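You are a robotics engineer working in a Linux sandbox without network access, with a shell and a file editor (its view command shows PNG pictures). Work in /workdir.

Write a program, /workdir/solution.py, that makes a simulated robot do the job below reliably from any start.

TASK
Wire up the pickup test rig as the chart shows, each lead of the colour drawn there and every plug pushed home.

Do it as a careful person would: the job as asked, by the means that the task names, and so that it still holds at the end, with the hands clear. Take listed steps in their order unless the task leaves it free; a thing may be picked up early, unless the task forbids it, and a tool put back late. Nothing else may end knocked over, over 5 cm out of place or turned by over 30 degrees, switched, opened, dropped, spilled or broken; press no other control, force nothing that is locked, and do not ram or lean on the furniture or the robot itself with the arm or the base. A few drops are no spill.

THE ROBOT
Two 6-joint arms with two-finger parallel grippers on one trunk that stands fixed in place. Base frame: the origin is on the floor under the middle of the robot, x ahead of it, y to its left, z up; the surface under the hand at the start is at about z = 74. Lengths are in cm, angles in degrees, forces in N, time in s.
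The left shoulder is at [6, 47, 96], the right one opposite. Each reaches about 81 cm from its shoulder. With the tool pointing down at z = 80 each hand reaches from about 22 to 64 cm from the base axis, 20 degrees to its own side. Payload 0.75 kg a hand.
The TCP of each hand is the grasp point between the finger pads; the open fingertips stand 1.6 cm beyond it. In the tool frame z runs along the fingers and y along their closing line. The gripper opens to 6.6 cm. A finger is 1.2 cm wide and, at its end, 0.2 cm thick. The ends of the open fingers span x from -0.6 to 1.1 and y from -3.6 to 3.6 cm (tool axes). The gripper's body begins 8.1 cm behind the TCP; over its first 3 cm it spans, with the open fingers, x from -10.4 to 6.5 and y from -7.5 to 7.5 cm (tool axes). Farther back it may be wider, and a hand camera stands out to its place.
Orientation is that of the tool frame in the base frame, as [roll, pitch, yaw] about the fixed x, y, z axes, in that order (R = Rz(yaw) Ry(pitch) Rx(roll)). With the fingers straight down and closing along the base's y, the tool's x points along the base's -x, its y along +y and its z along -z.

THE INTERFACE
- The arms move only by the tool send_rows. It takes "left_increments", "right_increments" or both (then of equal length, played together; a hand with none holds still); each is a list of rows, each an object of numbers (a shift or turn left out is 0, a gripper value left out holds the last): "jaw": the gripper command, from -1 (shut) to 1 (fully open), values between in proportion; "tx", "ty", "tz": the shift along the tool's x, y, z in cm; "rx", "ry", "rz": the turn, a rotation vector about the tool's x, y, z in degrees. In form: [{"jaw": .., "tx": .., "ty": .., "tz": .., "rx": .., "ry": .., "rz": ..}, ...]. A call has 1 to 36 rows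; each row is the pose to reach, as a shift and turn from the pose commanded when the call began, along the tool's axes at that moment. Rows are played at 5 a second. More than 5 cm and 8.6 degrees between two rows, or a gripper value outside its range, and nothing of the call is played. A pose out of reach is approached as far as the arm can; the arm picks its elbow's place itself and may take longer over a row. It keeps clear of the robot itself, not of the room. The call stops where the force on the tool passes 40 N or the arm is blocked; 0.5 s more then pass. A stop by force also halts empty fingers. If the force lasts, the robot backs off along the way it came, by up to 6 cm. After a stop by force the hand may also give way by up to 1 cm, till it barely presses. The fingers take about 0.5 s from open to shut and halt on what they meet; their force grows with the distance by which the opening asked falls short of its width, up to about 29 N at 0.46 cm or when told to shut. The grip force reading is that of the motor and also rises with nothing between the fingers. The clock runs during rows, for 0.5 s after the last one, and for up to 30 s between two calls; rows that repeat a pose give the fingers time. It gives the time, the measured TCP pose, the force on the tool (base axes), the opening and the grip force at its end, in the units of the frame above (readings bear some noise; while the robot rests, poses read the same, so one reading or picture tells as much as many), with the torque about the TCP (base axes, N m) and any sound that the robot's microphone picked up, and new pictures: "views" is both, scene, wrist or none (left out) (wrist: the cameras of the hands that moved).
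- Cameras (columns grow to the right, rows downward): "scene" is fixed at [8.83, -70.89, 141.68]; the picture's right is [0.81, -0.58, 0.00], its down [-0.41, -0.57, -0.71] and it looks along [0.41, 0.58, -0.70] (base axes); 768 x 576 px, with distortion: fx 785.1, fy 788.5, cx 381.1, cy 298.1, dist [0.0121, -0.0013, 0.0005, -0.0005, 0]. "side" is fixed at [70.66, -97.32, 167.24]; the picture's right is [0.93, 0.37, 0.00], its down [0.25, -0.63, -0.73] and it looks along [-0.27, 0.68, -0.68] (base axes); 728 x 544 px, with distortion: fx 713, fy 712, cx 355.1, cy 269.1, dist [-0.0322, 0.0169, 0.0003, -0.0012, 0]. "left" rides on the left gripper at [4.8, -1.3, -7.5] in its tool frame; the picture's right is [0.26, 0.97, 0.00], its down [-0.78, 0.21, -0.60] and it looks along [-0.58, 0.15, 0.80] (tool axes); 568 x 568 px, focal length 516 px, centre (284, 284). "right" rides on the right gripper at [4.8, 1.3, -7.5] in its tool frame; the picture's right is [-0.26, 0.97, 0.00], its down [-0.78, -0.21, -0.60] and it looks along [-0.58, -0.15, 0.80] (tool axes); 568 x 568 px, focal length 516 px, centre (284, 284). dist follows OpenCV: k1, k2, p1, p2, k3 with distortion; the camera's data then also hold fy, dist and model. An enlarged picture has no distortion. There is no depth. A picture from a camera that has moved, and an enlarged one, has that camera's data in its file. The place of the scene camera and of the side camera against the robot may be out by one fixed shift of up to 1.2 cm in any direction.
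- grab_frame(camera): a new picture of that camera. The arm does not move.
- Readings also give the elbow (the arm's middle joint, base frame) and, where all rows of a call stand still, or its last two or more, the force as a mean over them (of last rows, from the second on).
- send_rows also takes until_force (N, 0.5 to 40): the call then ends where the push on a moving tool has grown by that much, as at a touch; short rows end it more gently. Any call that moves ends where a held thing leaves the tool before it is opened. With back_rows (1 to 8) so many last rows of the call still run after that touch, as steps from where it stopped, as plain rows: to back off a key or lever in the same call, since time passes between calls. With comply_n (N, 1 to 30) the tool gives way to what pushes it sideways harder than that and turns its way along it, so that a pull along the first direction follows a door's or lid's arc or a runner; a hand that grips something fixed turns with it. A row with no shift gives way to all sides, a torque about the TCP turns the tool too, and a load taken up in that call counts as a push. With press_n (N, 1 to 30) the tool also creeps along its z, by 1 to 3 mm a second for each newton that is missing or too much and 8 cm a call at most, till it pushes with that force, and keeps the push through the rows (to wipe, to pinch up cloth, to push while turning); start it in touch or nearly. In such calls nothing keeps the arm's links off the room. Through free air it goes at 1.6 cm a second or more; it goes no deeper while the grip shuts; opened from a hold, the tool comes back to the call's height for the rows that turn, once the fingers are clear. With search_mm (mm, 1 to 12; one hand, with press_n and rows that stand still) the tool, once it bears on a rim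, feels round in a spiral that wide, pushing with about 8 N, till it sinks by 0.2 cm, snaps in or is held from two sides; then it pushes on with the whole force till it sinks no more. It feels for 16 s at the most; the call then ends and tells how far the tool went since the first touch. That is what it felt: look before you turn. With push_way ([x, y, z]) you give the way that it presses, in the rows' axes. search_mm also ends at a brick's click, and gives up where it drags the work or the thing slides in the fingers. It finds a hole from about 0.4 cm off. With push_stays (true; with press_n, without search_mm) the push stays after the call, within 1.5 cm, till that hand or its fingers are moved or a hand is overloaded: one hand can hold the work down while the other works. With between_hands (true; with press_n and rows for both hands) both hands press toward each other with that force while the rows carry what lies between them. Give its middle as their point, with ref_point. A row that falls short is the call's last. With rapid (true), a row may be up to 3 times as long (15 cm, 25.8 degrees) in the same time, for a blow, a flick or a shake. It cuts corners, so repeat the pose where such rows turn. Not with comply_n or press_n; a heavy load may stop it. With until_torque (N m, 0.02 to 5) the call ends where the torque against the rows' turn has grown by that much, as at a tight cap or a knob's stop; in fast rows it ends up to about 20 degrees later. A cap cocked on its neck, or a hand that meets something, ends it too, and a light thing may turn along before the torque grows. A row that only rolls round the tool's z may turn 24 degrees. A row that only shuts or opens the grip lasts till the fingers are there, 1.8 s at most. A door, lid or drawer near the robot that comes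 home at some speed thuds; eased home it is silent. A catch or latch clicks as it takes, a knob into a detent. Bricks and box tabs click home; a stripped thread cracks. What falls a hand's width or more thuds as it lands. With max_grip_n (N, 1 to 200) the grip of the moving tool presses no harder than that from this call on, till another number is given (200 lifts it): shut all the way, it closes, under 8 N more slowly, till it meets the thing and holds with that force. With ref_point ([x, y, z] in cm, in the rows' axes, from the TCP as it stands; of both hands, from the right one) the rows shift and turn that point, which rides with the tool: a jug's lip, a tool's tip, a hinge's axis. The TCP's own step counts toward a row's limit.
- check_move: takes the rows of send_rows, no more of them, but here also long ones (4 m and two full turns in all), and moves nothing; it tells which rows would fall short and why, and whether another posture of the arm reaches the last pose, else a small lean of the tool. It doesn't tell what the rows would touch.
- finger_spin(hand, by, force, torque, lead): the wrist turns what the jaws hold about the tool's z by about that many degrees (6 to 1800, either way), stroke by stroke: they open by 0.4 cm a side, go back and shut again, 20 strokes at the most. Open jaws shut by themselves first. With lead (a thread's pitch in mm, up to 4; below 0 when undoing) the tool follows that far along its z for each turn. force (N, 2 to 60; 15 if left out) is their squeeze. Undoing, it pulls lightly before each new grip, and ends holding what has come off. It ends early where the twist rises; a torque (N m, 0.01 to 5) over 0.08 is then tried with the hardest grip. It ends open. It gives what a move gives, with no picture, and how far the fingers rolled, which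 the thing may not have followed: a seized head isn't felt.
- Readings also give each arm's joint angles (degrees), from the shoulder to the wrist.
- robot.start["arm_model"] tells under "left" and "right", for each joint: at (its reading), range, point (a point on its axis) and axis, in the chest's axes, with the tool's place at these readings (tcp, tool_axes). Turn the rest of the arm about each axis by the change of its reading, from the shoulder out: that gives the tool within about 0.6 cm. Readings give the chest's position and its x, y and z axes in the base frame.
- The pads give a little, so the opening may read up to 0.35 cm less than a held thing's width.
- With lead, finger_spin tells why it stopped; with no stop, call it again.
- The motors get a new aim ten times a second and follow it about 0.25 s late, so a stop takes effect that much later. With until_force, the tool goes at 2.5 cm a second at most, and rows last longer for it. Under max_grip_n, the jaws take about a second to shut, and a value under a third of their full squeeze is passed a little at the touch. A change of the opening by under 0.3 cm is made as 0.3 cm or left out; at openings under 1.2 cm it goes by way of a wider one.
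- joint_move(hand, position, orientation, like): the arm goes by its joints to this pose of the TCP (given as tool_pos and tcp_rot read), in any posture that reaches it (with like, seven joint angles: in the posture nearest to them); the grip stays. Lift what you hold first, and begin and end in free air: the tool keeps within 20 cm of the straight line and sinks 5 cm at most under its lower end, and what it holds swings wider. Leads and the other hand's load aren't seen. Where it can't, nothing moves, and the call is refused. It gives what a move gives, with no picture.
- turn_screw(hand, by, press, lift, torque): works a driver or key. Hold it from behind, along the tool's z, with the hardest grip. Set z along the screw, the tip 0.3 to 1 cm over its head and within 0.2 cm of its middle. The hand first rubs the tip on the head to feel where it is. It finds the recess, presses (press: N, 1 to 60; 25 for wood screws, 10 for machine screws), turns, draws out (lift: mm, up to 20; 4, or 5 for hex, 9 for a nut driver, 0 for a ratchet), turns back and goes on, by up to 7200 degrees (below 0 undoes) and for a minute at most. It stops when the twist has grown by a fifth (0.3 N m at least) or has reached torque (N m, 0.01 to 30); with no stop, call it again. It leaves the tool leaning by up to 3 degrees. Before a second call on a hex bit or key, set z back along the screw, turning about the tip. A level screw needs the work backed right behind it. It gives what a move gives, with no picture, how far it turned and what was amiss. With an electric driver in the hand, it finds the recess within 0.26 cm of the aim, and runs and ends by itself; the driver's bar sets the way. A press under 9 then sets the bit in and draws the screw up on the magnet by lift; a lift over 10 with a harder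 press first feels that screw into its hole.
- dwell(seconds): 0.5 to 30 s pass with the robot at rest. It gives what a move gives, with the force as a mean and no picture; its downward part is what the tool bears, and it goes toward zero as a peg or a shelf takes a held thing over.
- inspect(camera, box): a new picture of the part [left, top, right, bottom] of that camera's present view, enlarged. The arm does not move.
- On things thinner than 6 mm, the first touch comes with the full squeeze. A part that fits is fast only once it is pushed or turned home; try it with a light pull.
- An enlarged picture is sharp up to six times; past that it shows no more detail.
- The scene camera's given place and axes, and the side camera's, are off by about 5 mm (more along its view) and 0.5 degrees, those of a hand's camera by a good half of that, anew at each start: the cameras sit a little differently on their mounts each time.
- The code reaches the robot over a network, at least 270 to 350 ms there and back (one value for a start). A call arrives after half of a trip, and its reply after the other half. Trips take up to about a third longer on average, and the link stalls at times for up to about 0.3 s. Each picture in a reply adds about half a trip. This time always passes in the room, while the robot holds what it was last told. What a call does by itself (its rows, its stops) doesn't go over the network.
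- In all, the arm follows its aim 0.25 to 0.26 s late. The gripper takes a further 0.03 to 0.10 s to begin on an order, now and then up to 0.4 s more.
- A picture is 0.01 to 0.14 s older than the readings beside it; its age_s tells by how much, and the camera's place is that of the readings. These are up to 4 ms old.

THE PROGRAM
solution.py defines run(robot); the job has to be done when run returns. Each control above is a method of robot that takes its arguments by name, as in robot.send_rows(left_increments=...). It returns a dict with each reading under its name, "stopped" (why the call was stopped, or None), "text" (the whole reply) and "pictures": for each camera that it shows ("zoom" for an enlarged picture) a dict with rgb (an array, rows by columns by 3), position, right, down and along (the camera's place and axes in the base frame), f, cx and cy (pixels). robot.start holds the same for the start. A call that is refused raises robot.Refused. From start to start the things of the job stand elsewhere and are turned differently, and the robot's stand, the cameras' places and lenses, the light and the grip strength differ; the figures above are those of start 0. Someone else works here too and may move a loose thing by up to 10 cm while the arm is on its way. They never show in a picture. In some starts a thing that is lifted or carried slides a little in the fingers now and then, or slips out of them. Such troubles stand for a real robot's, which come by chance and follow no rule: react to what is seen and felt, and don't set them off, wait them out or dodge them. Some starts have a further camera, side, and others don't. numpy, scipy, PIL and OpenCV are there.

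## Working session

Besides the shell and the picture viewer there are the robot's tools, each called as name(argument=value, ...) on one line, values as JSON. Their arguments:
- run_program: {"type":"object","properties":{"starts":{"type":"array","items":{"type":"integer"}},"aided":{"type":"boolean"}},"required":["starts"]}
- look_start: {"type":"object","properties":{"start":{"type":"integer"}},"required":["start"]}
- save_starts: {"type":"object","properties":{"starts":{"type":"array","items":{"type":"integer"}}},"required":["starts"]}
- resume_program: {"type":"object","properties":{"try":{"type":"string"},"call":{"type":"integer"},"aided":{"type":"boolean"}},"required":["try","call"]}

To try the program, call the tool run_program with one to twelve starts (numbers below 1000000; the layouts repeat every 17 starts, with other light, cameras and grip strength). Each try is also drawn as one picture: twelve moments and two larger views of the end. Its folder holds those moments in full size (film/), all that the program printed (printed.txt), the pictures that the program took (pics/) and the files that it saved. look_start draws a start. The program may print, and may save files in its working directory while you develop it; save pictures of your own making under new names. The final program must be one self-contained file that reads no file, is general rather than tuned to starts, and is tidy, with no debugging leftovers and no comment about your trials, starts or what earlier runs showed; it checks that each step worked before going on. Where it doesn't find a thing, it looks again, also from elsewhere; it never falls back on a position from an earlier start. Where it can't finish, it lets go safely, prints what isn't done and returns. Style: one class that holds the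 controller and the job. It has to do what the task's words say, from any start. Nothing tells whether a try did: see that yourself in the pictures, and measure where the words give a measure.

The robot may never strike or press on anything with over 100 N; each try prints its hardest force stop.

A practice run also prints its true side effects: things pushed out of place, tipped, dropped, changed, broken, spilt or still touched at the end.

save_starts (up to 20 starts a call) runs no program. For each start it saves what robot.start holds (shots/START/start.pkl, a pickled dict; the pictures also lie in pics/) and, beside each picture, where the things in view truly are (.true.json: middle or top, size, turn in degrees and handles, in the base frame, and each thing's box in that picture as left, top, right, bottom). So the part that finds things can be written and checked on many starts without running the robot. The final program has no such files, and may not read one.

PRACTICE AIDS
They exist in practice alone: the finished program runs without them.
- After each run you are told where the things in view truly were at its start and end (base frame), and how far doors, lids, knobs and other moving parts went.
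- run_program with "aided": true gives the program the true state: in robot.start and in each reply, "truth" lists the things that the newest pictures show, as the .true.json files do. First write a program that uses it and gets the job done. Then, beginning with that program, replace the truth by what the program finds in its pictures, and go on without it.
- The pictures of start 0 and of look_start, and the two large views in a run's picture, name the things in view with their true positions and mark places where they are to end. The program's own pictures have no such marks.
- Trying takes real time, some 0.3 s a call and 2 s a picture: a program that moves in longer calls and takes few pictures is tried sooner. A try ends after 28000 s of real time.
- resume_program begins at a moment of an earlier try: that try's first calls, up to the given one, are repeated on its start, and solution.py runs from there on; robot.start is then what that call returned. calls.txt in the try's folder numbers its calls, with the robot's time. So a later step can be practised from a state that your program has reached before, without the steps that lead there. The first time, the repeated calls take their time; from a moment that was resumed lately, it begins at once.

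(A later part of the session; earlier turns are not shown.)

View /workdir/view/a.png

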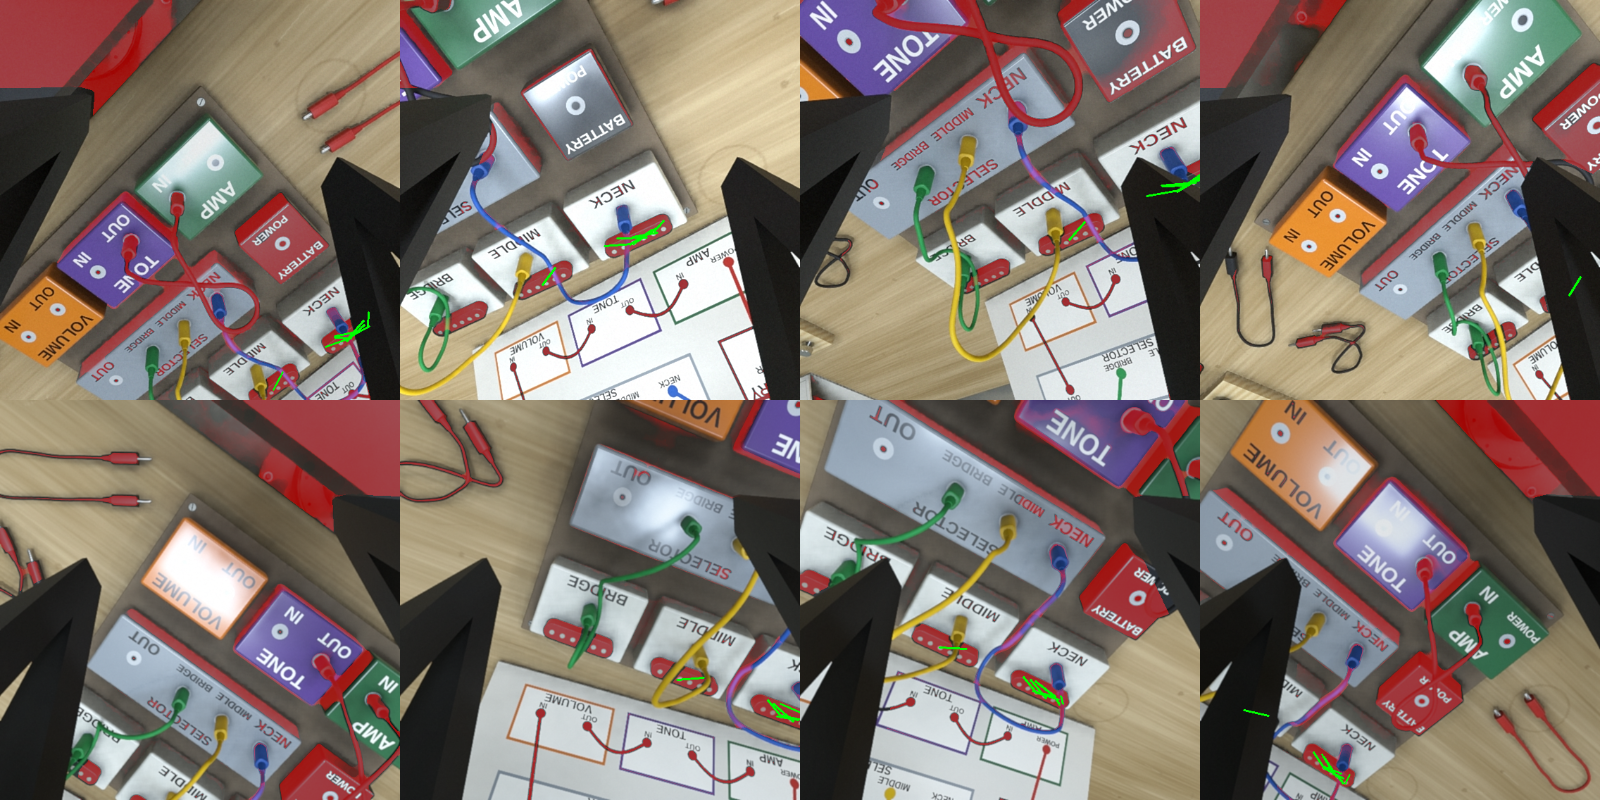

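```bash
cd /workdir/src && wc -l *.py && cat a_base.py
```

```text
  258 a_base.py
  326 b_vision.py
    5 build.py
  868 c_class.py
   49 d_dev.py
    6 off.py
   22 t1.py
   23 t2.py
    6 t3.py
    7 t4.py
   15 t5.py
    4 x_full.py
   10 x_look.py
   18 x_unplug.py
 1617 total
"""Wires up the pickup test rig with two arms.

For each lead one hand picks up a plug, and the other pinches the cord near the second plug, so that this hangs
ready. The first hand puts its plug in, takes the hanging one and puts that in too. The hand cameras find the things
and check the steps; a hole is found by sight and touch, and a plug is home when it has snapped in.
Lengths are in cm, angles in degrees, forces in N.
"""
import re
from contextlib import suppress
from functools import partial
from itertools import product
from types import SimpleNamespace

import cv2
import numpy as np
from scipy.ndimage import maximum_filter
from scipy.optimize import least_squares
from scipy.spatial.transform import Rotation

# The chart: colour, the two sockets, and the hand on whose side they lie. Far sockets come first.
CHART = [('yellow', 'middle pickup', 'selector middle', 'left'),
         ('blue', 'selector neck', 'neck pickup', 'left'),
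         ('green', 'selector bridge', 'bridge pickup', 'right'),
         ('black', 'tone out', 'amp in', 'left'),
         ('black', 'tone in', 'volume out', 'right'),
         ('black', 'selector out', 'volume in', 'right'),
         ('red', 'battery', 'amp power', 'left')]
PIN = {'yellow': 1.4, 'blue': 1.4, 'green': 1.4, 'black': 1.4, 'red': 1.0}
BODY = 1.3  # half the length of a plug's body

# The rig, from its middle. A box is its x, y, half length, half width and top.
TABLE, TOP = 74.0, 78.2
SOCKETS = {'neck pickup': (10.6, 11), 'middle pickup': (10.6, 0), 'bridge pickup': (10.6, -11),
           'selector neck': (0, 3.6), 'selector middle': (0, -1.2), 'selector bridge': (0, -6),
           'selector out': (0, -12), 'battery': (0, 12.5), 'amp power': (-10.8, 13.4), 'amp in': (-10.8, 8.6),
           'tone out': (-10.8, 2.4), 'tone in': (-10.8, -2.4), 'volume out': (-10.8, -8.6), 'volume in': (-10.8, -13.4)}
BOXES = [(0, 0, 16.5, 17.5, 75.2), (0, -4.4, 3.5, 10.9, TOP), (0, 12.5, 3.5, 3.1, TOP)] + [
    (x, y, length, width, top) for y in (-11, 0, 11)
    for x, length, width, top in ((-10.5, 3.6, 4.7, TOP), (10.8, 3.7, 4.7, TOP), (13.5, .9, 3.6, TOP + 1))]

# The arms. Joint vectors leave out the third reading, which never moves.
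SIDE = {'left': 1, 'right': -1}
OTHER = {'left': 'right', 'right': 'left'}
SHOULDER = {'left': np.array([6, 47, 96.]), 'right': np.array([6, -47, 96.])}
FACING = {'left': -70, 'right': 70}  # the azimuth in which a hand points when it works with the other one
SENSE = {'left': np.array([-1, 1, 1, -1, 1, -1]), 'right': np.ones(6)}
UPPER_ARM, FOREARM, HAND_LENGTH = np.array([5.955, 0, 30]), 30.0, 19.975
LOWEST, HIGHEST = np.array([-171, -100, 6, -171, -101, -171]), np.array([171, 67.5, 174, 171, 122, 171])
NEUTRAL = np.array([0, 0, 0, 0, 60, 0])
STIFFNESS = np.array([1.8, 5.3, 4.6, 1, 1, .5])  # N m for each degree between command and joint
FRICTION = np.array([.1, .68, .42, .2, .22, .25])  # degrees that a moving joint trails its command
SAG = np.array([0, -.14, -.11, -.8, -.3, 0])  # degrees of command for each N m of weight
DOWNWARD = np.array([1, 1, -1, 0, 0, 0])  # the way that the big joints slide in a stroke
LIKELY_ERRORS = np.array([.5, .25, .25, 3, 3, 3,  # of the joints' readings
                          .25, .25, .25, .3, .3, .3,  # of the camera's mount: turn and shift
                          .3, .3, .7, 3, 3, 1])  # of the arm's stand against the rig
STEEP = (-25, -15, -5, 5, 15)  # tilts of the tool at which its camera looks down

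# Pushes on a plug: the force, by how much the hand rocks, and a force to the side.
FIRST_PUSHES = ((6, 0, 0), (9, 0, 0), (9, -3, 0), (9, 3, 0), (11, -3, 0))
BODY_PUSHES = ((12, 0, 0), (15, 0, 0), (17, -2.5, 0), (18, 0, 0), (18, 2.5, 0), (18, 0, 2), (18, 0, -2))
SLEEVE_PUSHES = ((5, 0, 0), (10, 0, 0), (15, 0, 0), (18, -2.5, 0), (21, 0, 0), (21, 2.5, 0), (21, 0, 2), (21, 0, -2))
PULLS = (3, 6, 9, 12, 15, 18, 20, 22, 24, 26)

# Places in the tool frame. A plug is held at TILT to the fingers, its pin on the camera's side.
TILT, OPEN = 50, 6.6
GRASP, TABLE_GRASP = np.array([.05, 0, 1]), np.array([.15, 0, 1.25])
PINCH, CORNER = np.array([.2, 0, .4]), np.array([.75, 0, 1.55])
FINGER = ((1.65, -.3, .88, .3), (-1.5, -1, 1.55, 1.3), (-5, -1.6, 2.4, 3.5))  # z, span of x, thickness
HAND = np.array([p for x0, x1, y, z0, z1 in ((-3, 3, 7.6, -11.1, -8.1), (-10.4, 6.5, 2.3, -12, -8.1),
                                             (-1.5, 2, 4.2, -8.1, -4.5), (-3.5, 3.5, 3.5, -20, -12))
                 for p in product(np.linspace(x0, x1, 8), np.linspace(-y, y, 7), (z0, z1))])
UP, ACROSS, LEVEL = np.array([0, 0, 1.]), np.array([0, 1., 0]), np.array([1, 1, 0.])


# ---------------------------------------------------------------- geometry

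def length(v):
    return np.linalg.norm(v, axis=-1)


def unit(v):
    return np.asarray(v, float) / length(v)[..., None]


def turn(degrees):
    """The rotation matrix of a rotation vector."""
    return cv2.Rodrigues(np.radians(np.asarray(degrees, float)))[0]


def pose(R=np.eye(3), p=(0, 0, 0)):
    T = np.eye(4)
    T[:3, :3], T[:3, 3] = R, p
    return T


def inverse(T):
    return pose(T[:3, :3].T, -T[:3, :3].T @ T[:3, 3])


def moved(T, points):
    return np.asarray(points) @ T[:3, :3].T + T[:3, 3]


def twist(A, B):
    """The shift and the turn that lead from pose A to pose B."""
    return np.r_[B[:3, 3] - A[:3, 3], Rotation.from_matrix(B[:3, :3] @ A[:3, :3].T).as_rotvec(degrees=True)]


def heading(azimuth):
    return turn(UP * azimuth)[:, 0]


def azimuth_of(d):
    return np.degrees(np.arctan2(d[1], d[0]))


def tilt_of(axis):
    return np.degrees(np.arctan2(axis[0], axis[2]))


def lean(azimuth, tilt):
    """The tool points toward the azimuth, by tilt from straight down; above 0 the camera is underneath."""
    return turn(UP * azimuth) @ turn(ACROSS * -tilt) @ np.diag([-1., 1, -1])


def grasp_frame(axis, closing, tilt=TILT):
    """The tool's orientation that has a thing's axis at this tilt to the fingers and closes across it."""
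    closing = unit(closing - axis * (closing @ axis))
    return np.c_[np.cross(closing, axis), closing, axis] @ turn(ACROSS * -tilt)


def upright(axis, azimuth):
    """The tool's orientation toward the azimuth that has this axis of the tool frame point straight down."""
    across = unit(np.cross(UP, axis))
    return lean(azimuth, 90) @ np.array([axis, across, np.cross(axis, across)])


def slant_of(axis):
    return np.degrees(np.arccos(-axis[2]))


def square_to(axis):
    """Two directions at right angles to each other and to the axis."""
    return np.linalg.svd(axis[None])[2][1:]


def grid(centre, half, step):
    spans = [c + np.arange(-(h // step), h // step + 1) * step for c, h in zip(centre, half)]
    return np.stack(np.meshgrid(*spans), -1).reshape(-1, 3)


def between(points, at, places):
    """Linear interpolation between the rows of points, which stand at these places."""
    return np.array([np.interp(at, places, column) for column in np.transpose(points)]).T


def finger_points(width):
    """Points on the surface of both fingers at this opening."""
    slices = between(FINGER, np.linspace(0, 2, 7), range(3))
    return np.array([(x, side * (width / 2 + y), z) for side in (-1, 1) for z, x0, x1, thick in slices
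                     for x in (x0, x1) for y in (-.04, thick)])


# ---------------------------------------------------------------- the arm's model

def links(hand, q):
    """The joints' axes, a point on each, and the tool's pose."""
    frames = [np.eye(3)]
    for angle, axis in zip(q * SENSE[hand], (UP, ACROSS, ACROSS, UP, ACROSS, UP)):
        frames.append(frames[-1] @ turn(axis * angle))
    axes = np.array([R[:, k] for R, k in zip(frames, (2, 1, 1, 2, 1, 2))]) * SENSE[hand][:, None]
    elbow = SHOULDER[hand] + frames[2] @ UPPER_ARM
    wrist = elbow + frames[3][:, 2] * FOREARM
    return axes, np.repeat([SHOULDER[hand], elbow, wrist], 2, 0), pose(frames[6], wrist + frames[6][:, 2] * HAND_LENGTH)


def forward(hand, q):
    return links(hand, q)[2]


def postures(hand, T):
    """Both postures of the wrist that give this pose, and how far the wrist is from the shoulder."""
    w = T[:3, 3] - HAND_LENGTH * T[:3, 2] - SHOULDER[hand]
    upper, crook = length(UPPER_ARM), np.arctan2(UPPER_ARM[0], UPPER_ARM[2])
    bend = np.arccos(np.clip((w @ w - upper ** 2 - FOREARM ** 2) / (2 * upper * FOREARM), -1, 1))
    rise = np.arctan2(length(w[:2]), w[2]) - np.arctan2(FOREARM * np.sin(bend), upper + FOREARM * np.cos(bend))
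    arm = np.degrees([np.arctan2(w[1], w[0]), rise - crook, bend + crook])
    W = (turn(UP * arm[0]) @ turn(ACROSS * (arm[1] + arm[2]))).T @ T[:3, :3]
    wrist = np.degrees([np.arctan2(W[1, 2], W[0, 2]), np.arccos(np.clip(W[2, 2], -1, 1)),
                        np.arctan2(W[2, 1], -W[2, 0])])
    flipped = (wrist * [1, -1, 1] + [0, 180, 0]) % 360 - 180
    return [np.r_[arm, end] * SENSE[hand] for end in (wrist, flipped)], length(w)


def jacobian(hand, q, point=(0, 0, 0)):
    """The shift of a point of the tool, and the tool's turn, for a degree of each joint."""
    axes, pivots, T = links(hand, q)
    return np.r_[np.radians(np.cross(axes, moved(T, point) - pivots)).T, axes.T]


def sag(hand, q):
    """What the command has to add to a posture for the arm's own weight."""
    axes, pivots, T = links(hand, q)
    shoulder, elbow, wrist = pivots[::2]
    masses = [(.8, shoulder + .7 * (elbow - shoulder), 1), (.35, elbow + .35 * (wrist - elbow), 2),
              (.42, elbow + .83 * (wrist - elbow), 3), (.75, moved(T, [-.7, 0, -.53 * HAND_LENGTH]), 5)]
    torque = sum((np.cross(place - pivots, -UP * 9.81 * kg) * axes).sum(1) * (np.arange(6) <= last)
                 for kg, place, last in masses)
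    return SAG * torque / 100


def strain(hand, q, point, force):
    """What the command has to add to a posture for this point of the tool to push with this force."""
    return np.degrees(jacobian(hand, q, point)[:3].T @ force) / 100 / STIFFNESS


def platform_gap(hand, q):
    """How far the hand stays from the robot's own platform."""
    x, _, z = moved(forward(hand, q), HAND).T
    return np.maximum(x - 17.2, z - 83.5).min()


def offset(x):
    return pose(turn(x[:3]), x[3:])


def stand(errors):
    """The small motion that takes an arm's own frame into that of the rig."""
    middle = pose(p=(45, 0, TOP))
    return middle @ offset(errors[12:]) @ inverse(middle)


def true_camera(hand, view, errors):
    return stand(errors) @ forward(hand, view.q + errors[:6]) @ view.mount @ offset(errors[6:12])


def row(hand, start, q):
    """The row that leads from one joint command to another."""
    step = twist(pose(), inverse(forward(hand, start)) @ forward(hand, q))
    return dict(zip(('tx', 'ty', 'tz', 'rx', 'ry', 'rz'), step.tolist()))


def rows_needed(hand, path, pace):
    """The share of a row that each step of a path takes, at this many cm to a row."""
    poses = [forward(hand, q) for q in path]
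    steps = np.array([twist(A, B) for A, B in zip(poses, poses[1:])])
    return np.max([length(steps[:, :3]) / pace, length(steps[:, 3:]) / 7.5, abs(np.diff(path, axis=0)).max(1) / 12], 0)


def paced(paths, pace):
    """The hands' paths, which run in step, cut into rows that begin and end gently."""
    paths = {hand: between(path, np.linspace(0, 1, 61), np.linspace(0, 1, len(path))) for hand, path in paths.items()}
    marks = np.r_[0, np.cumsum(np.max([rows_needed(hand, path, pace) for hand, path in paths.items()], 0) + 1e-6)]
    cuts = np.linspace(0, marks[-1], int(marks[-1]) + 2)[1:]
    if len(cuts) > 2:
        cuts = np.r_[cuts[0] / 2, cuts[:-1], (cuts[-2] + 2 * cuts[-1]) / 3, cuts[-1]]
    return {hand: between(path, cuts, marks) for hand, path in paths.items()}
```

```bash
cd /workdir/src && cat b_vision.py
```

```text
# ---------------------------------------------------------------- pictures

def make_view(picture):
    U, _, V = np.linalg.svd(np.array([picture['right'], picture['down'], picture['along']]).T)
    view = SimpleNamespace(rgb=picture['rgb'], T=pose(U @ V, picture['position']),
                           f=np.array([picture['f'], picture.get('fy', picture['f'])], float),
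                           c=np.array([picture['cx'], picture['cy']], float) - .5)
    if 'dist' in picture:
        K = np.array([[view.f[0], 0, view.c[0]], [0, view.f[1], view.c[1]], [0, 0, 1]])
        view.rgb = cv2.undistort(view.rgb, K, np.array(picture['dist'], float))
    return view


def project(view, points, T=None):
    T = view.T if T is None else T
    d = (np.asarray(points, float) - T[:3, 3]) @ T[:3, :3]
    return d[..., :2] / np.maximum(d[..., 2:], 1e-3) * view.f + view.c


def ray(view, uv):
    return unit(np.concatenate([(uv - view.c) / view.f, np.ones(uv.shape[:-1] + (1,))], -1) @ view.T[:3, :3].T)


def hit(view, uv, z):
    """Where the rays through these pixels meet the height z."""
    d = ray(view, uv)
    return view.T[:3, 3] + d * (z - view.T[2, 3]) / d[..., 2:]


def scale(view, points):
    """Pixels for a cm at about the distance of these points."""
    return view.f[0] / np.median(length(points - view.T[:3, 3]))


def sample(image, uv):
    """The image's values at a table of pixels; zero outside it."""
    parts = np.array_split(uv.astype(np.float32), len(uv) // 30000 + 1)
    return np.dstack([np.concatenate([cv2.remap(np.ascontiguousarray(image[..., k:k + 4]), p, None, cv2.INTER_LINEAR)
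                                      for p in parts]) for k in range(0, image.shape[2], 4)])


def top_view(view, centre, half, z, res):
    """The picture laid out flat at height z, res pixels to a cm; where it is valid; and each pixel's place."""
    spans = [c - h + np.arange(int(2 * h * res) + 1) / res for c, h in zip(centre, half)]
    places = np.stack(np.meshgrid(*spans, [z], indexing='ij'), -1)[:, :, 0]
    uv = project(view, places).astype(np.float32)
    valid = ((uv > 0) & (uv < np.array(view.rgb.shape[1::-1]) - 1)).all(-1)
    flat = cv2.remap(view.rgb, uv, None, cv2.INTER_LINEAR, borderMode=cv2.BORDER_REPLICATE)
    return flat.astype(np.float32), valid, places


def ring_mean(image, inner, outer, res):
    n = int(outer * res + 1)
    r = np.hypot(*np.mgrid[-n:n + 1, -n:n + 1])
    kernel = np.clip(outer * res - r + .5, 0, 1) * (np.clip(r - inner * res + .5, 0, 1) if inner else 1)
    return cv2.filter2D(image.astype(np.float32), -1, kernel / kernel.sum())


def rough_rig(view):
    """The rig's middle, from the green, purple and orange boxes in its front row."""
    flat, valid, places = top_view(view, (45, 0), (35, 35), TOP, 4)
    r, g, b = np.moveaxis(cv2.GaussianBlur(flat, (0, 0), 1) + 4, 2, 0)
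    boxes = {11: (g > 1.2 * r) & (g > 1.1 * b), 0: (b > 1.35 * g) & (r > 1.08 * g), -11: (r > 1.45 * g) & (g > 1.7 * b)}
    score = sum(np.roll(cv2.blur((mask & valid).astype(np.float32), (33, 25)), -4 * y, 1) for y, mask in boxes.items())
    return places.reshape(-1, 3)[cv2.GaussianBlur(score, (0, 0), 3).argmax(), :2] + [10.8, 0]


def empty_sockets(view, rig, res=16):
    """Dark holes in bright rings on top of the rig: column, row and clearness of each."""
    flat, valid, places = top_view(view, rig, (19, 22), TOP, res)
    grey = flat.min(2)
    ring, hole = ring_mean(grey, .38, .6, res), ring_mean(grey, 0, .2, res)
    uneven = np.sqrt(np.maximum(ring_mean(grey * grey, .38, .6, res) - ring * ring, 0))
    tint = ring_mean(flat.max(2) - grey, .38, .6, res)
    score = (ring - hole) / (uneven + .06 * ring + .15 * tint + 2) * (ring_mean(valid, .38, .6, res) > .99)
    r, found = int(.42 * res), []
    disc = np.hypot(*np.mgrid[-r:r + 1, -r:r + 1]) <= r
    for i, j in np.argwhere(((score == maximum_filter(score, res)) & (score > 1.6))[r:-r, r:-r]) + r:
        patch, depth = np.s_[i - r:i + r + 1, j - r:j + r + 1], ring[i, j] - hole[i, j]
        weight = np.clip(ring[i, j] - .25 * depth - grey[patch], 0, .5 * depth) * disc
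        found.append([*project(view, np.tensordot(weight, places[patch]) / weight.sum()), score[i, j]])
    return np.reshape(found, (-1, 3))


def match_sockets(view, sockets, spots, most_turn, slack=1.0):
    """Pairs sockets with spots by turning the camera; gives the indices of both."""
    distance = length(sockets - view.T[:3, 3])
    wanted, seen = unit(sockets - view.T[:3, 3]), ray(view, spots[:, :2])
    pairs = np.argwhere(wanted @ seen.T > np.cos(np.radians(most_turn)))
    best, match = 0, np.zeros((2, 0), int)
    for k, (i, j) in enumerate(pairs):
        for m, n in pairs[:k]:
            if i == m or j == n or abs(length(wanted[i] - wanted[m]) / length(seen[j] - seen[n]) - 1) > .1:
                continue
            U, _, V = np.linalg.svd(wanted[[i, m]].T @ seen[[j, n]])
            R = U @ np.diag([1, 1, np.linalg.det(U @ V)]) @ V
            angle = np.degrees(np.arccos(np.clip((np.trace(R) - 1) / 2, -1, 1)))
            miss = length(wanted[:, None] - seen @ R.T) * distance[:, None]
            good = np.nonzero(miss.min(1) < slack)[0]
            nearest = miss.argmin(1)[good]
            score = (1 - .4 * miss[good, nearest] / slack) @ np.minimum(spots[nearest, 2], 4) - .1 * angle
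            if angle < most_turn and score > best:
                best, match = score, (good, nearest)
    return match


def hole_pixel(view, socket, spread, res=40):
    """The hole that is seen within about spread of the socket, at close range, and its contrast."""
    flat, valid, places = top_view(view, socket, (2, 2), socket[2], res)
    grey = cv2.GaussianBlur(np.log(flat.min(2) + 4), (0, 0), 2.5)
    ring = [np.roll(grey, np.round(19 * heading(a)[:2]).astype(int), (0, 1)) for a in range(0, 360, 30)]
    off = length(project(view, places) - project(view, socket)) / scale(view, socket)
    rough = (np.sort(ring, 0)[2:8].mean(0) - ring_mean(grey, 0, .19, res)) * valid * np.exp(-.5 * (off / spread) ** 2)
    near = length(places - places.reshape(-1, 3)[rough.argmax()]) < .25
    fine = (ring_mean(grey, .36, .56, res) - ring_mean(grey, 0, .2, res)) * valid * near
    return project(view, places.reshape(-1, 3)[fine.argmax()]), fine.max()


def log_colour(view, blur):
    return np.log(cv2.GaussianBlur(view.rgb.astype(np.float32), (0, 0), blur) + 4)


def wood_colour(views):
    """The table's log colour, against which a camera's colours are judged."""
    L = np.log(np.reshape([view.rgb for view in views], (-1, 3)) + 4.)
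    red, blue = L[:, 0] - L[:, 1], L[:, 2] - L[:, 1]
    wood = (red > .02) & (red < .35) & (blue < -.12) & (blue > -.75) & (L[:, 1] > np.log(85))
    return np.median(L[wood], 0) if wood.sum() > 50 else np.log([175., 150, 105])


def ramp(x, start, end):
    return np.clip((x - start) / (end - start), 0, 1)


def paint(L, colour):
    """How much log colours, less that of the wood, look like a lead's colour, from 0 to 1."""
    light, red, blue = L[..., 1], L[..., 0] - L[..., 1], L[..., 2] - L[..., 1]
    if colour == 'red':
        return ramp(red, .25, .6) * ramp(blue, -.45, -.18)
    if colour == 'yellow':
        return ramp(blue, -.2, -.5) * ramp(abs(red), .36, .24)
    if colour == 'green':
        return ramp(red, -.3, -.6) * ramp(blue, .55, .3)
    if colour == 'blue':
        return ramp(blue, .47, .66) * ramp(red, -.24, -.42)
    neutral = ramp(abs(red + .15), .4, .25) * ramp(blue, .85, .65)
    return ramp(light, -.2, -.5) * neutral * np.maximum(ramp(blue, .12, .25), ramp(light, -1, -1.4))


def layers(view, colour, blur, gloss=0, past_fingers=True):
    """For each pixel: three log colours, its paint with highlights up to gloss wide filled in, and whether it
    shows the room rather than a finger."""
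    L = log_colour(view, blur) - view.wood
    shown = np.ones(L.shape[:2], np.uint8)
    if past_fingers:
        for finger in np.split(moved(view.tool, finger_points(view.width)), 2):
            cv2.fillConvexPoly(shown, cv2.convexHull(project(view, finger).astype(np.int32)), 0)
    painted = cv2.morphologyEx((paint(L, colour) * shown).astype(np.float32), cv2.MORPH_CLOSE,
                               cv2.getStructuringElement(cv2.MORPH_ELLIPSE, (int(gloss) | 1,) * 2))
    return np.dstack([L, painted, shown]).astype(np.float32)


def fingertip_shift(views):
    """Where the open fingertips are seen, from where the camera's place would put them (tool axes)."""
    view, image = views[0], np.median([log_colour(view, .8) for view in views], 0)
    T, points, outward = inverse(view.tool) @ view.T, [], []
    for side in (-1, 1):
        corners = np.array([(-.2, 0, 1.6), (.8, 0, 1.6), (.8, .12, 1.6), (1, .85, .6)]) + ACROSS * view.width / 2
        corners[:, 1] *= side
        uv = project(view, corners, T)
        for i in (0, 2):
            normal = unit((uv[i + 1] - uv[i])[::-1] * [1, -1])
            points += list(between(corners[i:i + 2], np.linspace(.08, .92, 8), (0, 1)))
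            outward += [normal * np.sign(normal @ (uv[i] - uv.mean(0)))] * 8
    shift = np.zeros(3)
    for half, step, band in (((.7, .5, .9), .06, 4), ((.22,) * 3, .03, 1.3), ((.075,) * 3, .01, 1.3)):
        shifts = grid(shift, half, step)
        uv, out = project(view, shifts[:, None] + points, T), band * np.array(outward)
        edge = (sample(image, uv + out) - sample(image, uv - out)).mean(2).clip(0)
        shift = shifts[np.log((edge / (edge + .5)).reshape(len(shifts), 4, -1).mean(2) + .05).mean(1).argmax()]
    return shift


# ---------------------------------------------------------------- plugs and cords
# A plug's pose is the middle of its body and its axis, which points toward the pin.

INSIDE = np.array([*product((-1, -.35, .35, 1), (-.4, 0, .4)), (-1.6, 0), (-2, 0), (-2.5, 0)]).T
FLAT = np.eye(3)[:2]
FLAT_AXES = np.array([heading(a) for a in range(0, 360, 15)])
ALL_AXES = np.array([lean(a, tilt)[:, 2] for tilt in range(10, 140, 20)
                     for a in np.linspace(0, 360, int(18 * np.sin(np.radians(tilt))), endpoint=False)])


def outline(colour, close):
    """Points on a plug's outline, as columns: along, across, the radius of the rim that the point lies on,
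    the way out (along, across), and the part of the outline that it belongs to."""
    pin, r, rows = PIN[colour], .275 if colour == 'red' else .175, []
    end = BODY + pin
    for s in (-1, 1):
        rows += [(BODY + pin * f, s * r, 0, 0, s, 4) for f in (.35, .55, .75)]
        if close:
            rows += [(a, s * .62, 0, 0, s, 0) for a in np.linspace(-1.1, 1.1, 6)]
            rows += [(BODY + .04, s * b, .6, 1, 0, 1) for b in (.06, .24, .34)]
            rows += [(-BODY, s * b, .64, -1, 0, 2) for b in (.44, .5)]
            rows += [(a, s * b, 0, 0, s, 3) for a, b in ((-1.6, .36), (-1.9, .325), (-2.2, .29))]
            rows += [(end, s * r * .2, r * .5, 1, 0, 5), (end - .08, s * r * .7, 0, .45, s * .9, 5)]
        else:
            rows += [(a, s * .63, 0, 0, s, s > 0) for a in np.linspace(-1.1, 1.1, 6)]
            rows += [(BODY, s * b, .66, 1, 0, 2) for b in (.36, .48)] + [(-BODY, s * .48, .66, -1, 0, 3)]
            rows += [(a, s * b, 0, 0, s, 3) for a, b in ((-1.7, .34), (-2.1, .29))]
            rows += [(end, s * r * .3, r * .6, 1, 0, 4)]
    return np.array(rows).T


def plug_pixels(view, T, middles, axes, shape, band):
    """For plugs at these poses: the pixels just inside the outline, those just outside it, and some on the body."""
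    along, across, rim, out_along, out_across, _ = shape
    eye = T[:3, 3] - middles
    side = unit(np.cross(axes, eye))
    frame = np.stack([axes, side, np.cross(side, axes)], 1)
    facing = np.sign((eye * axes).sum(1)[:, None] - along)
    bulge = -out_along * facing * np.sqrt(np.maximum(rim ** 2 - across ** 2, 0))

    def pixels(*place):
        return project(view, middles[:, None] + np.stack(np.broadcast_arrays(*place), -1) @ frame, T)

    return (pixels(along - band * out_along, across - band * out_across, bulge),
            pixels(along + band * out_along, across + band * out_across, bulge), pixels(*INSIDE, 0))


def likeness(views, images, colour, middles, axes, band):
    """How well plugs at these poses fit the pictures, from 0 to 1."""
    shape = outline(colour, False)
    parts = np.eye(5)[shape[5].astype(int)]
    fill = fill_count = edge = edge_count = 0
    for view, image in zip(views, images):
        inner, outer, body = (sample(image, uv) for uv in plug_pixels(view, view.T, middles, axes, shape, band))
        fill, fill_count = fill + (body[..., 3] * body[..., 4]).sum(1), fill_count + body[..., 4].sum(1)
        shown, step = inner[..., 4] * outer[..., 4], length((inner - outer)[..., :3])
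        edge, edge_count = edge + (shown * step / (step + .3)) @ parts, edge_count + shown @ parts
    return fill / (fill_count + 1) * np.exp(np.log((edge + .1) / (edge_count + .5)).mean(1))


def polish(score, middle, axis, moves, size, halvings):
    """Pattern search for the best pose; a move is a shift and a change of the axis."""
    steps = np.array(list(product((0, -1, 1), repeat=len(moves)))) @ moves
    for _ in range(40):
        middles, axes = middle + size * steps[:, :3], unit(axis + size * steps[:, 3:])
        scores = score(middles, axes)
        best = scores.argmax()
        middle, axis = middles[best], axes[best]
        if best == 0:
            size, halvings = size / 2, halvings - 1
            if not halvings:
                break
    return SimpleNamespace(middle=middle, axis=axis, score=scores[best])


def find_plugs(views, colour, points, axes, least, shifts=np.eye(3)):
    """The plugs of a colour near these points and axes, best first. A plug may leave its point by these shifts only;
    one that can't rise lies flat."""
    scales = [scale(view, points) for view in views]
    images = [layers(view, colour, max(.05 * s, .7), .8 * s) for view, s in zip(views, scales)]
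    looks = np.array([sample(cv2.GaussianBlur(image[..., 3:], (0, 0), .2 * s), project(view, points)[:, None])[:, 0]
                      for view, image, s in zip(views, images, scales)])
    shown = looks[..., 1] > .9
    points = points[((looks[..., 0] * shown).sum(0) > .6 * shown.sum(0)) & (shown.sum(0) > (len(shifts) == 3))]
    if not len(points):
        return []
    scores = np.array([likeness(views, images, colour, points, np.tile(axis, (len(points), 1)), .22) for axis in axes])
    best, found = scores.max(0), []
    for _ in range(8):
        k = best.argmax()
        if best[k] < .7 * least:
            break
        axis = axes[scores[:, k].argmax()]
        turns = square_to(axis) if np.any(shifts @ UP) else np.cross(UP, axis)[None]
        moves = np.block([[shifts, 0 * shifts], [0 * turns, .6 * turns]])
        plug = polish(lambda *poses: likeness(views, images, colour, *poses, .1), points[k], axis, moves, .12, 4)
        best[(length(points - plug.middle) < 1.1) | (length(points - points[k]) < .8)] = 0
        if plug.score > least and all(length(plug.middle - other.middle) > .9 for other in found):
            found.append(plug)
    return sorted(found, key=lambda plug: -plug.score)


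def held_plug(views, colour, guess):
    """The pose, in the tool frame, of the plug between the fingers. Only edges that stay put in all views count."""
    view, shape = views[0], outline(colour, True)
    T, askew = inverse(view.tool) @ view.T, np.cross(ACROSS, guess.axis)
    images = [layers(other, colour, 1.1, 35, False)[..., :4] for other in views]
    part = shape[5].astype(int)
    parts, band = np.eye(6)[part] / np.bincount(part), np.array([.08, .05, .14, .07, .04, .045])[part]
    along_pin = (BODY + PIN[colour] - np.arange(.07, .6, .075))[:, None]

    def score(middles, axes):
        inner, outer, body = plug_pixels(view, T, middles, axes, shape, band)
        pin = project(view, middles[:, None] + along_pin * axes[:, None], T)
        step = np.exp(np.mean([np.log(.03 + length((sample(i, inner) - sample(i, outer))[..., :3])) for i in images], 0))
        fill = np.mean([sample(i, body)[..., 3].mean(1) for i in images], 0)
        broken = np.mean([length(np.diff(sample(i, pin)[..., :3], axis=1)).max(1) for i in images], 0)
        odd = .5 * np.minimum(broken, .6) + .02 * np.log1p((axes @ askew / .07) ** 2) + .02 * (axes[:, 1] / .03) ** 2
        return np.sqrt(fill) * np.exp(np.log((step / (step + .4)) @ parts).mean(1) - odd)

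    middles = guess.middle + grid((0, 0, 0), (1.21, .21, 0), .06) @ [guess.axis, ACROSS, askew]
    axes = [turn(ACROSS * angle) @ guess.axis for angle in range(-30, 31, 3)]
    scores = np.array([score(middles, np.tile(axis, (len(middles), 1))) for axis in axes])
    fits = []
    for k in np.argsort(-scores.max(1))[:3]:
        shifts, turns = np.array([axes[k], ACROSS]), np.array([np.cross(ACROSS, axes[k]) * .8, ACROSS * .3])
        moves = np.block([[shifts, 0 * shifts], [0 * turns, turns]])
        fits.append(polish(score, middles[scores[k].argmax()], axes[k], moves, .03, 3))
    return max(fits, key=lambda fit: fit.score)


def cord_in_fingers(view, colour):
    """How clearly a cord or a plug's sleeve of this colour runs out of the shut fingers on the camera's side."""
    image = layers(view, colour, 1.5, 0, False)
    lines = moved(view.tool, [[(x, y + slope * (x - .6), z + .35 * x) for x in np.linspace(1.6, 3.4, 10)] for y, z, slope
                              in product(np.arange(-.3, .31, .1), (-.5, .3, 1.1), np.arange(-.6, .61, .05))])
    side = unit(np.cross(lines[:, -1:] - lines[:, :1], lines - view.T[:3, 3]))
    middle = sample(image, project(view, lines))
    step = np.max([np.min([length((sample(image, project(view, lines + side * half * way)) - middle)[..., :3])
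                           for way in (-1, 1)], 0) for half in (.36, .55, .85)], 0)
    return (middle[..., 3] * step / (step + .3)).mean(1).max()
```

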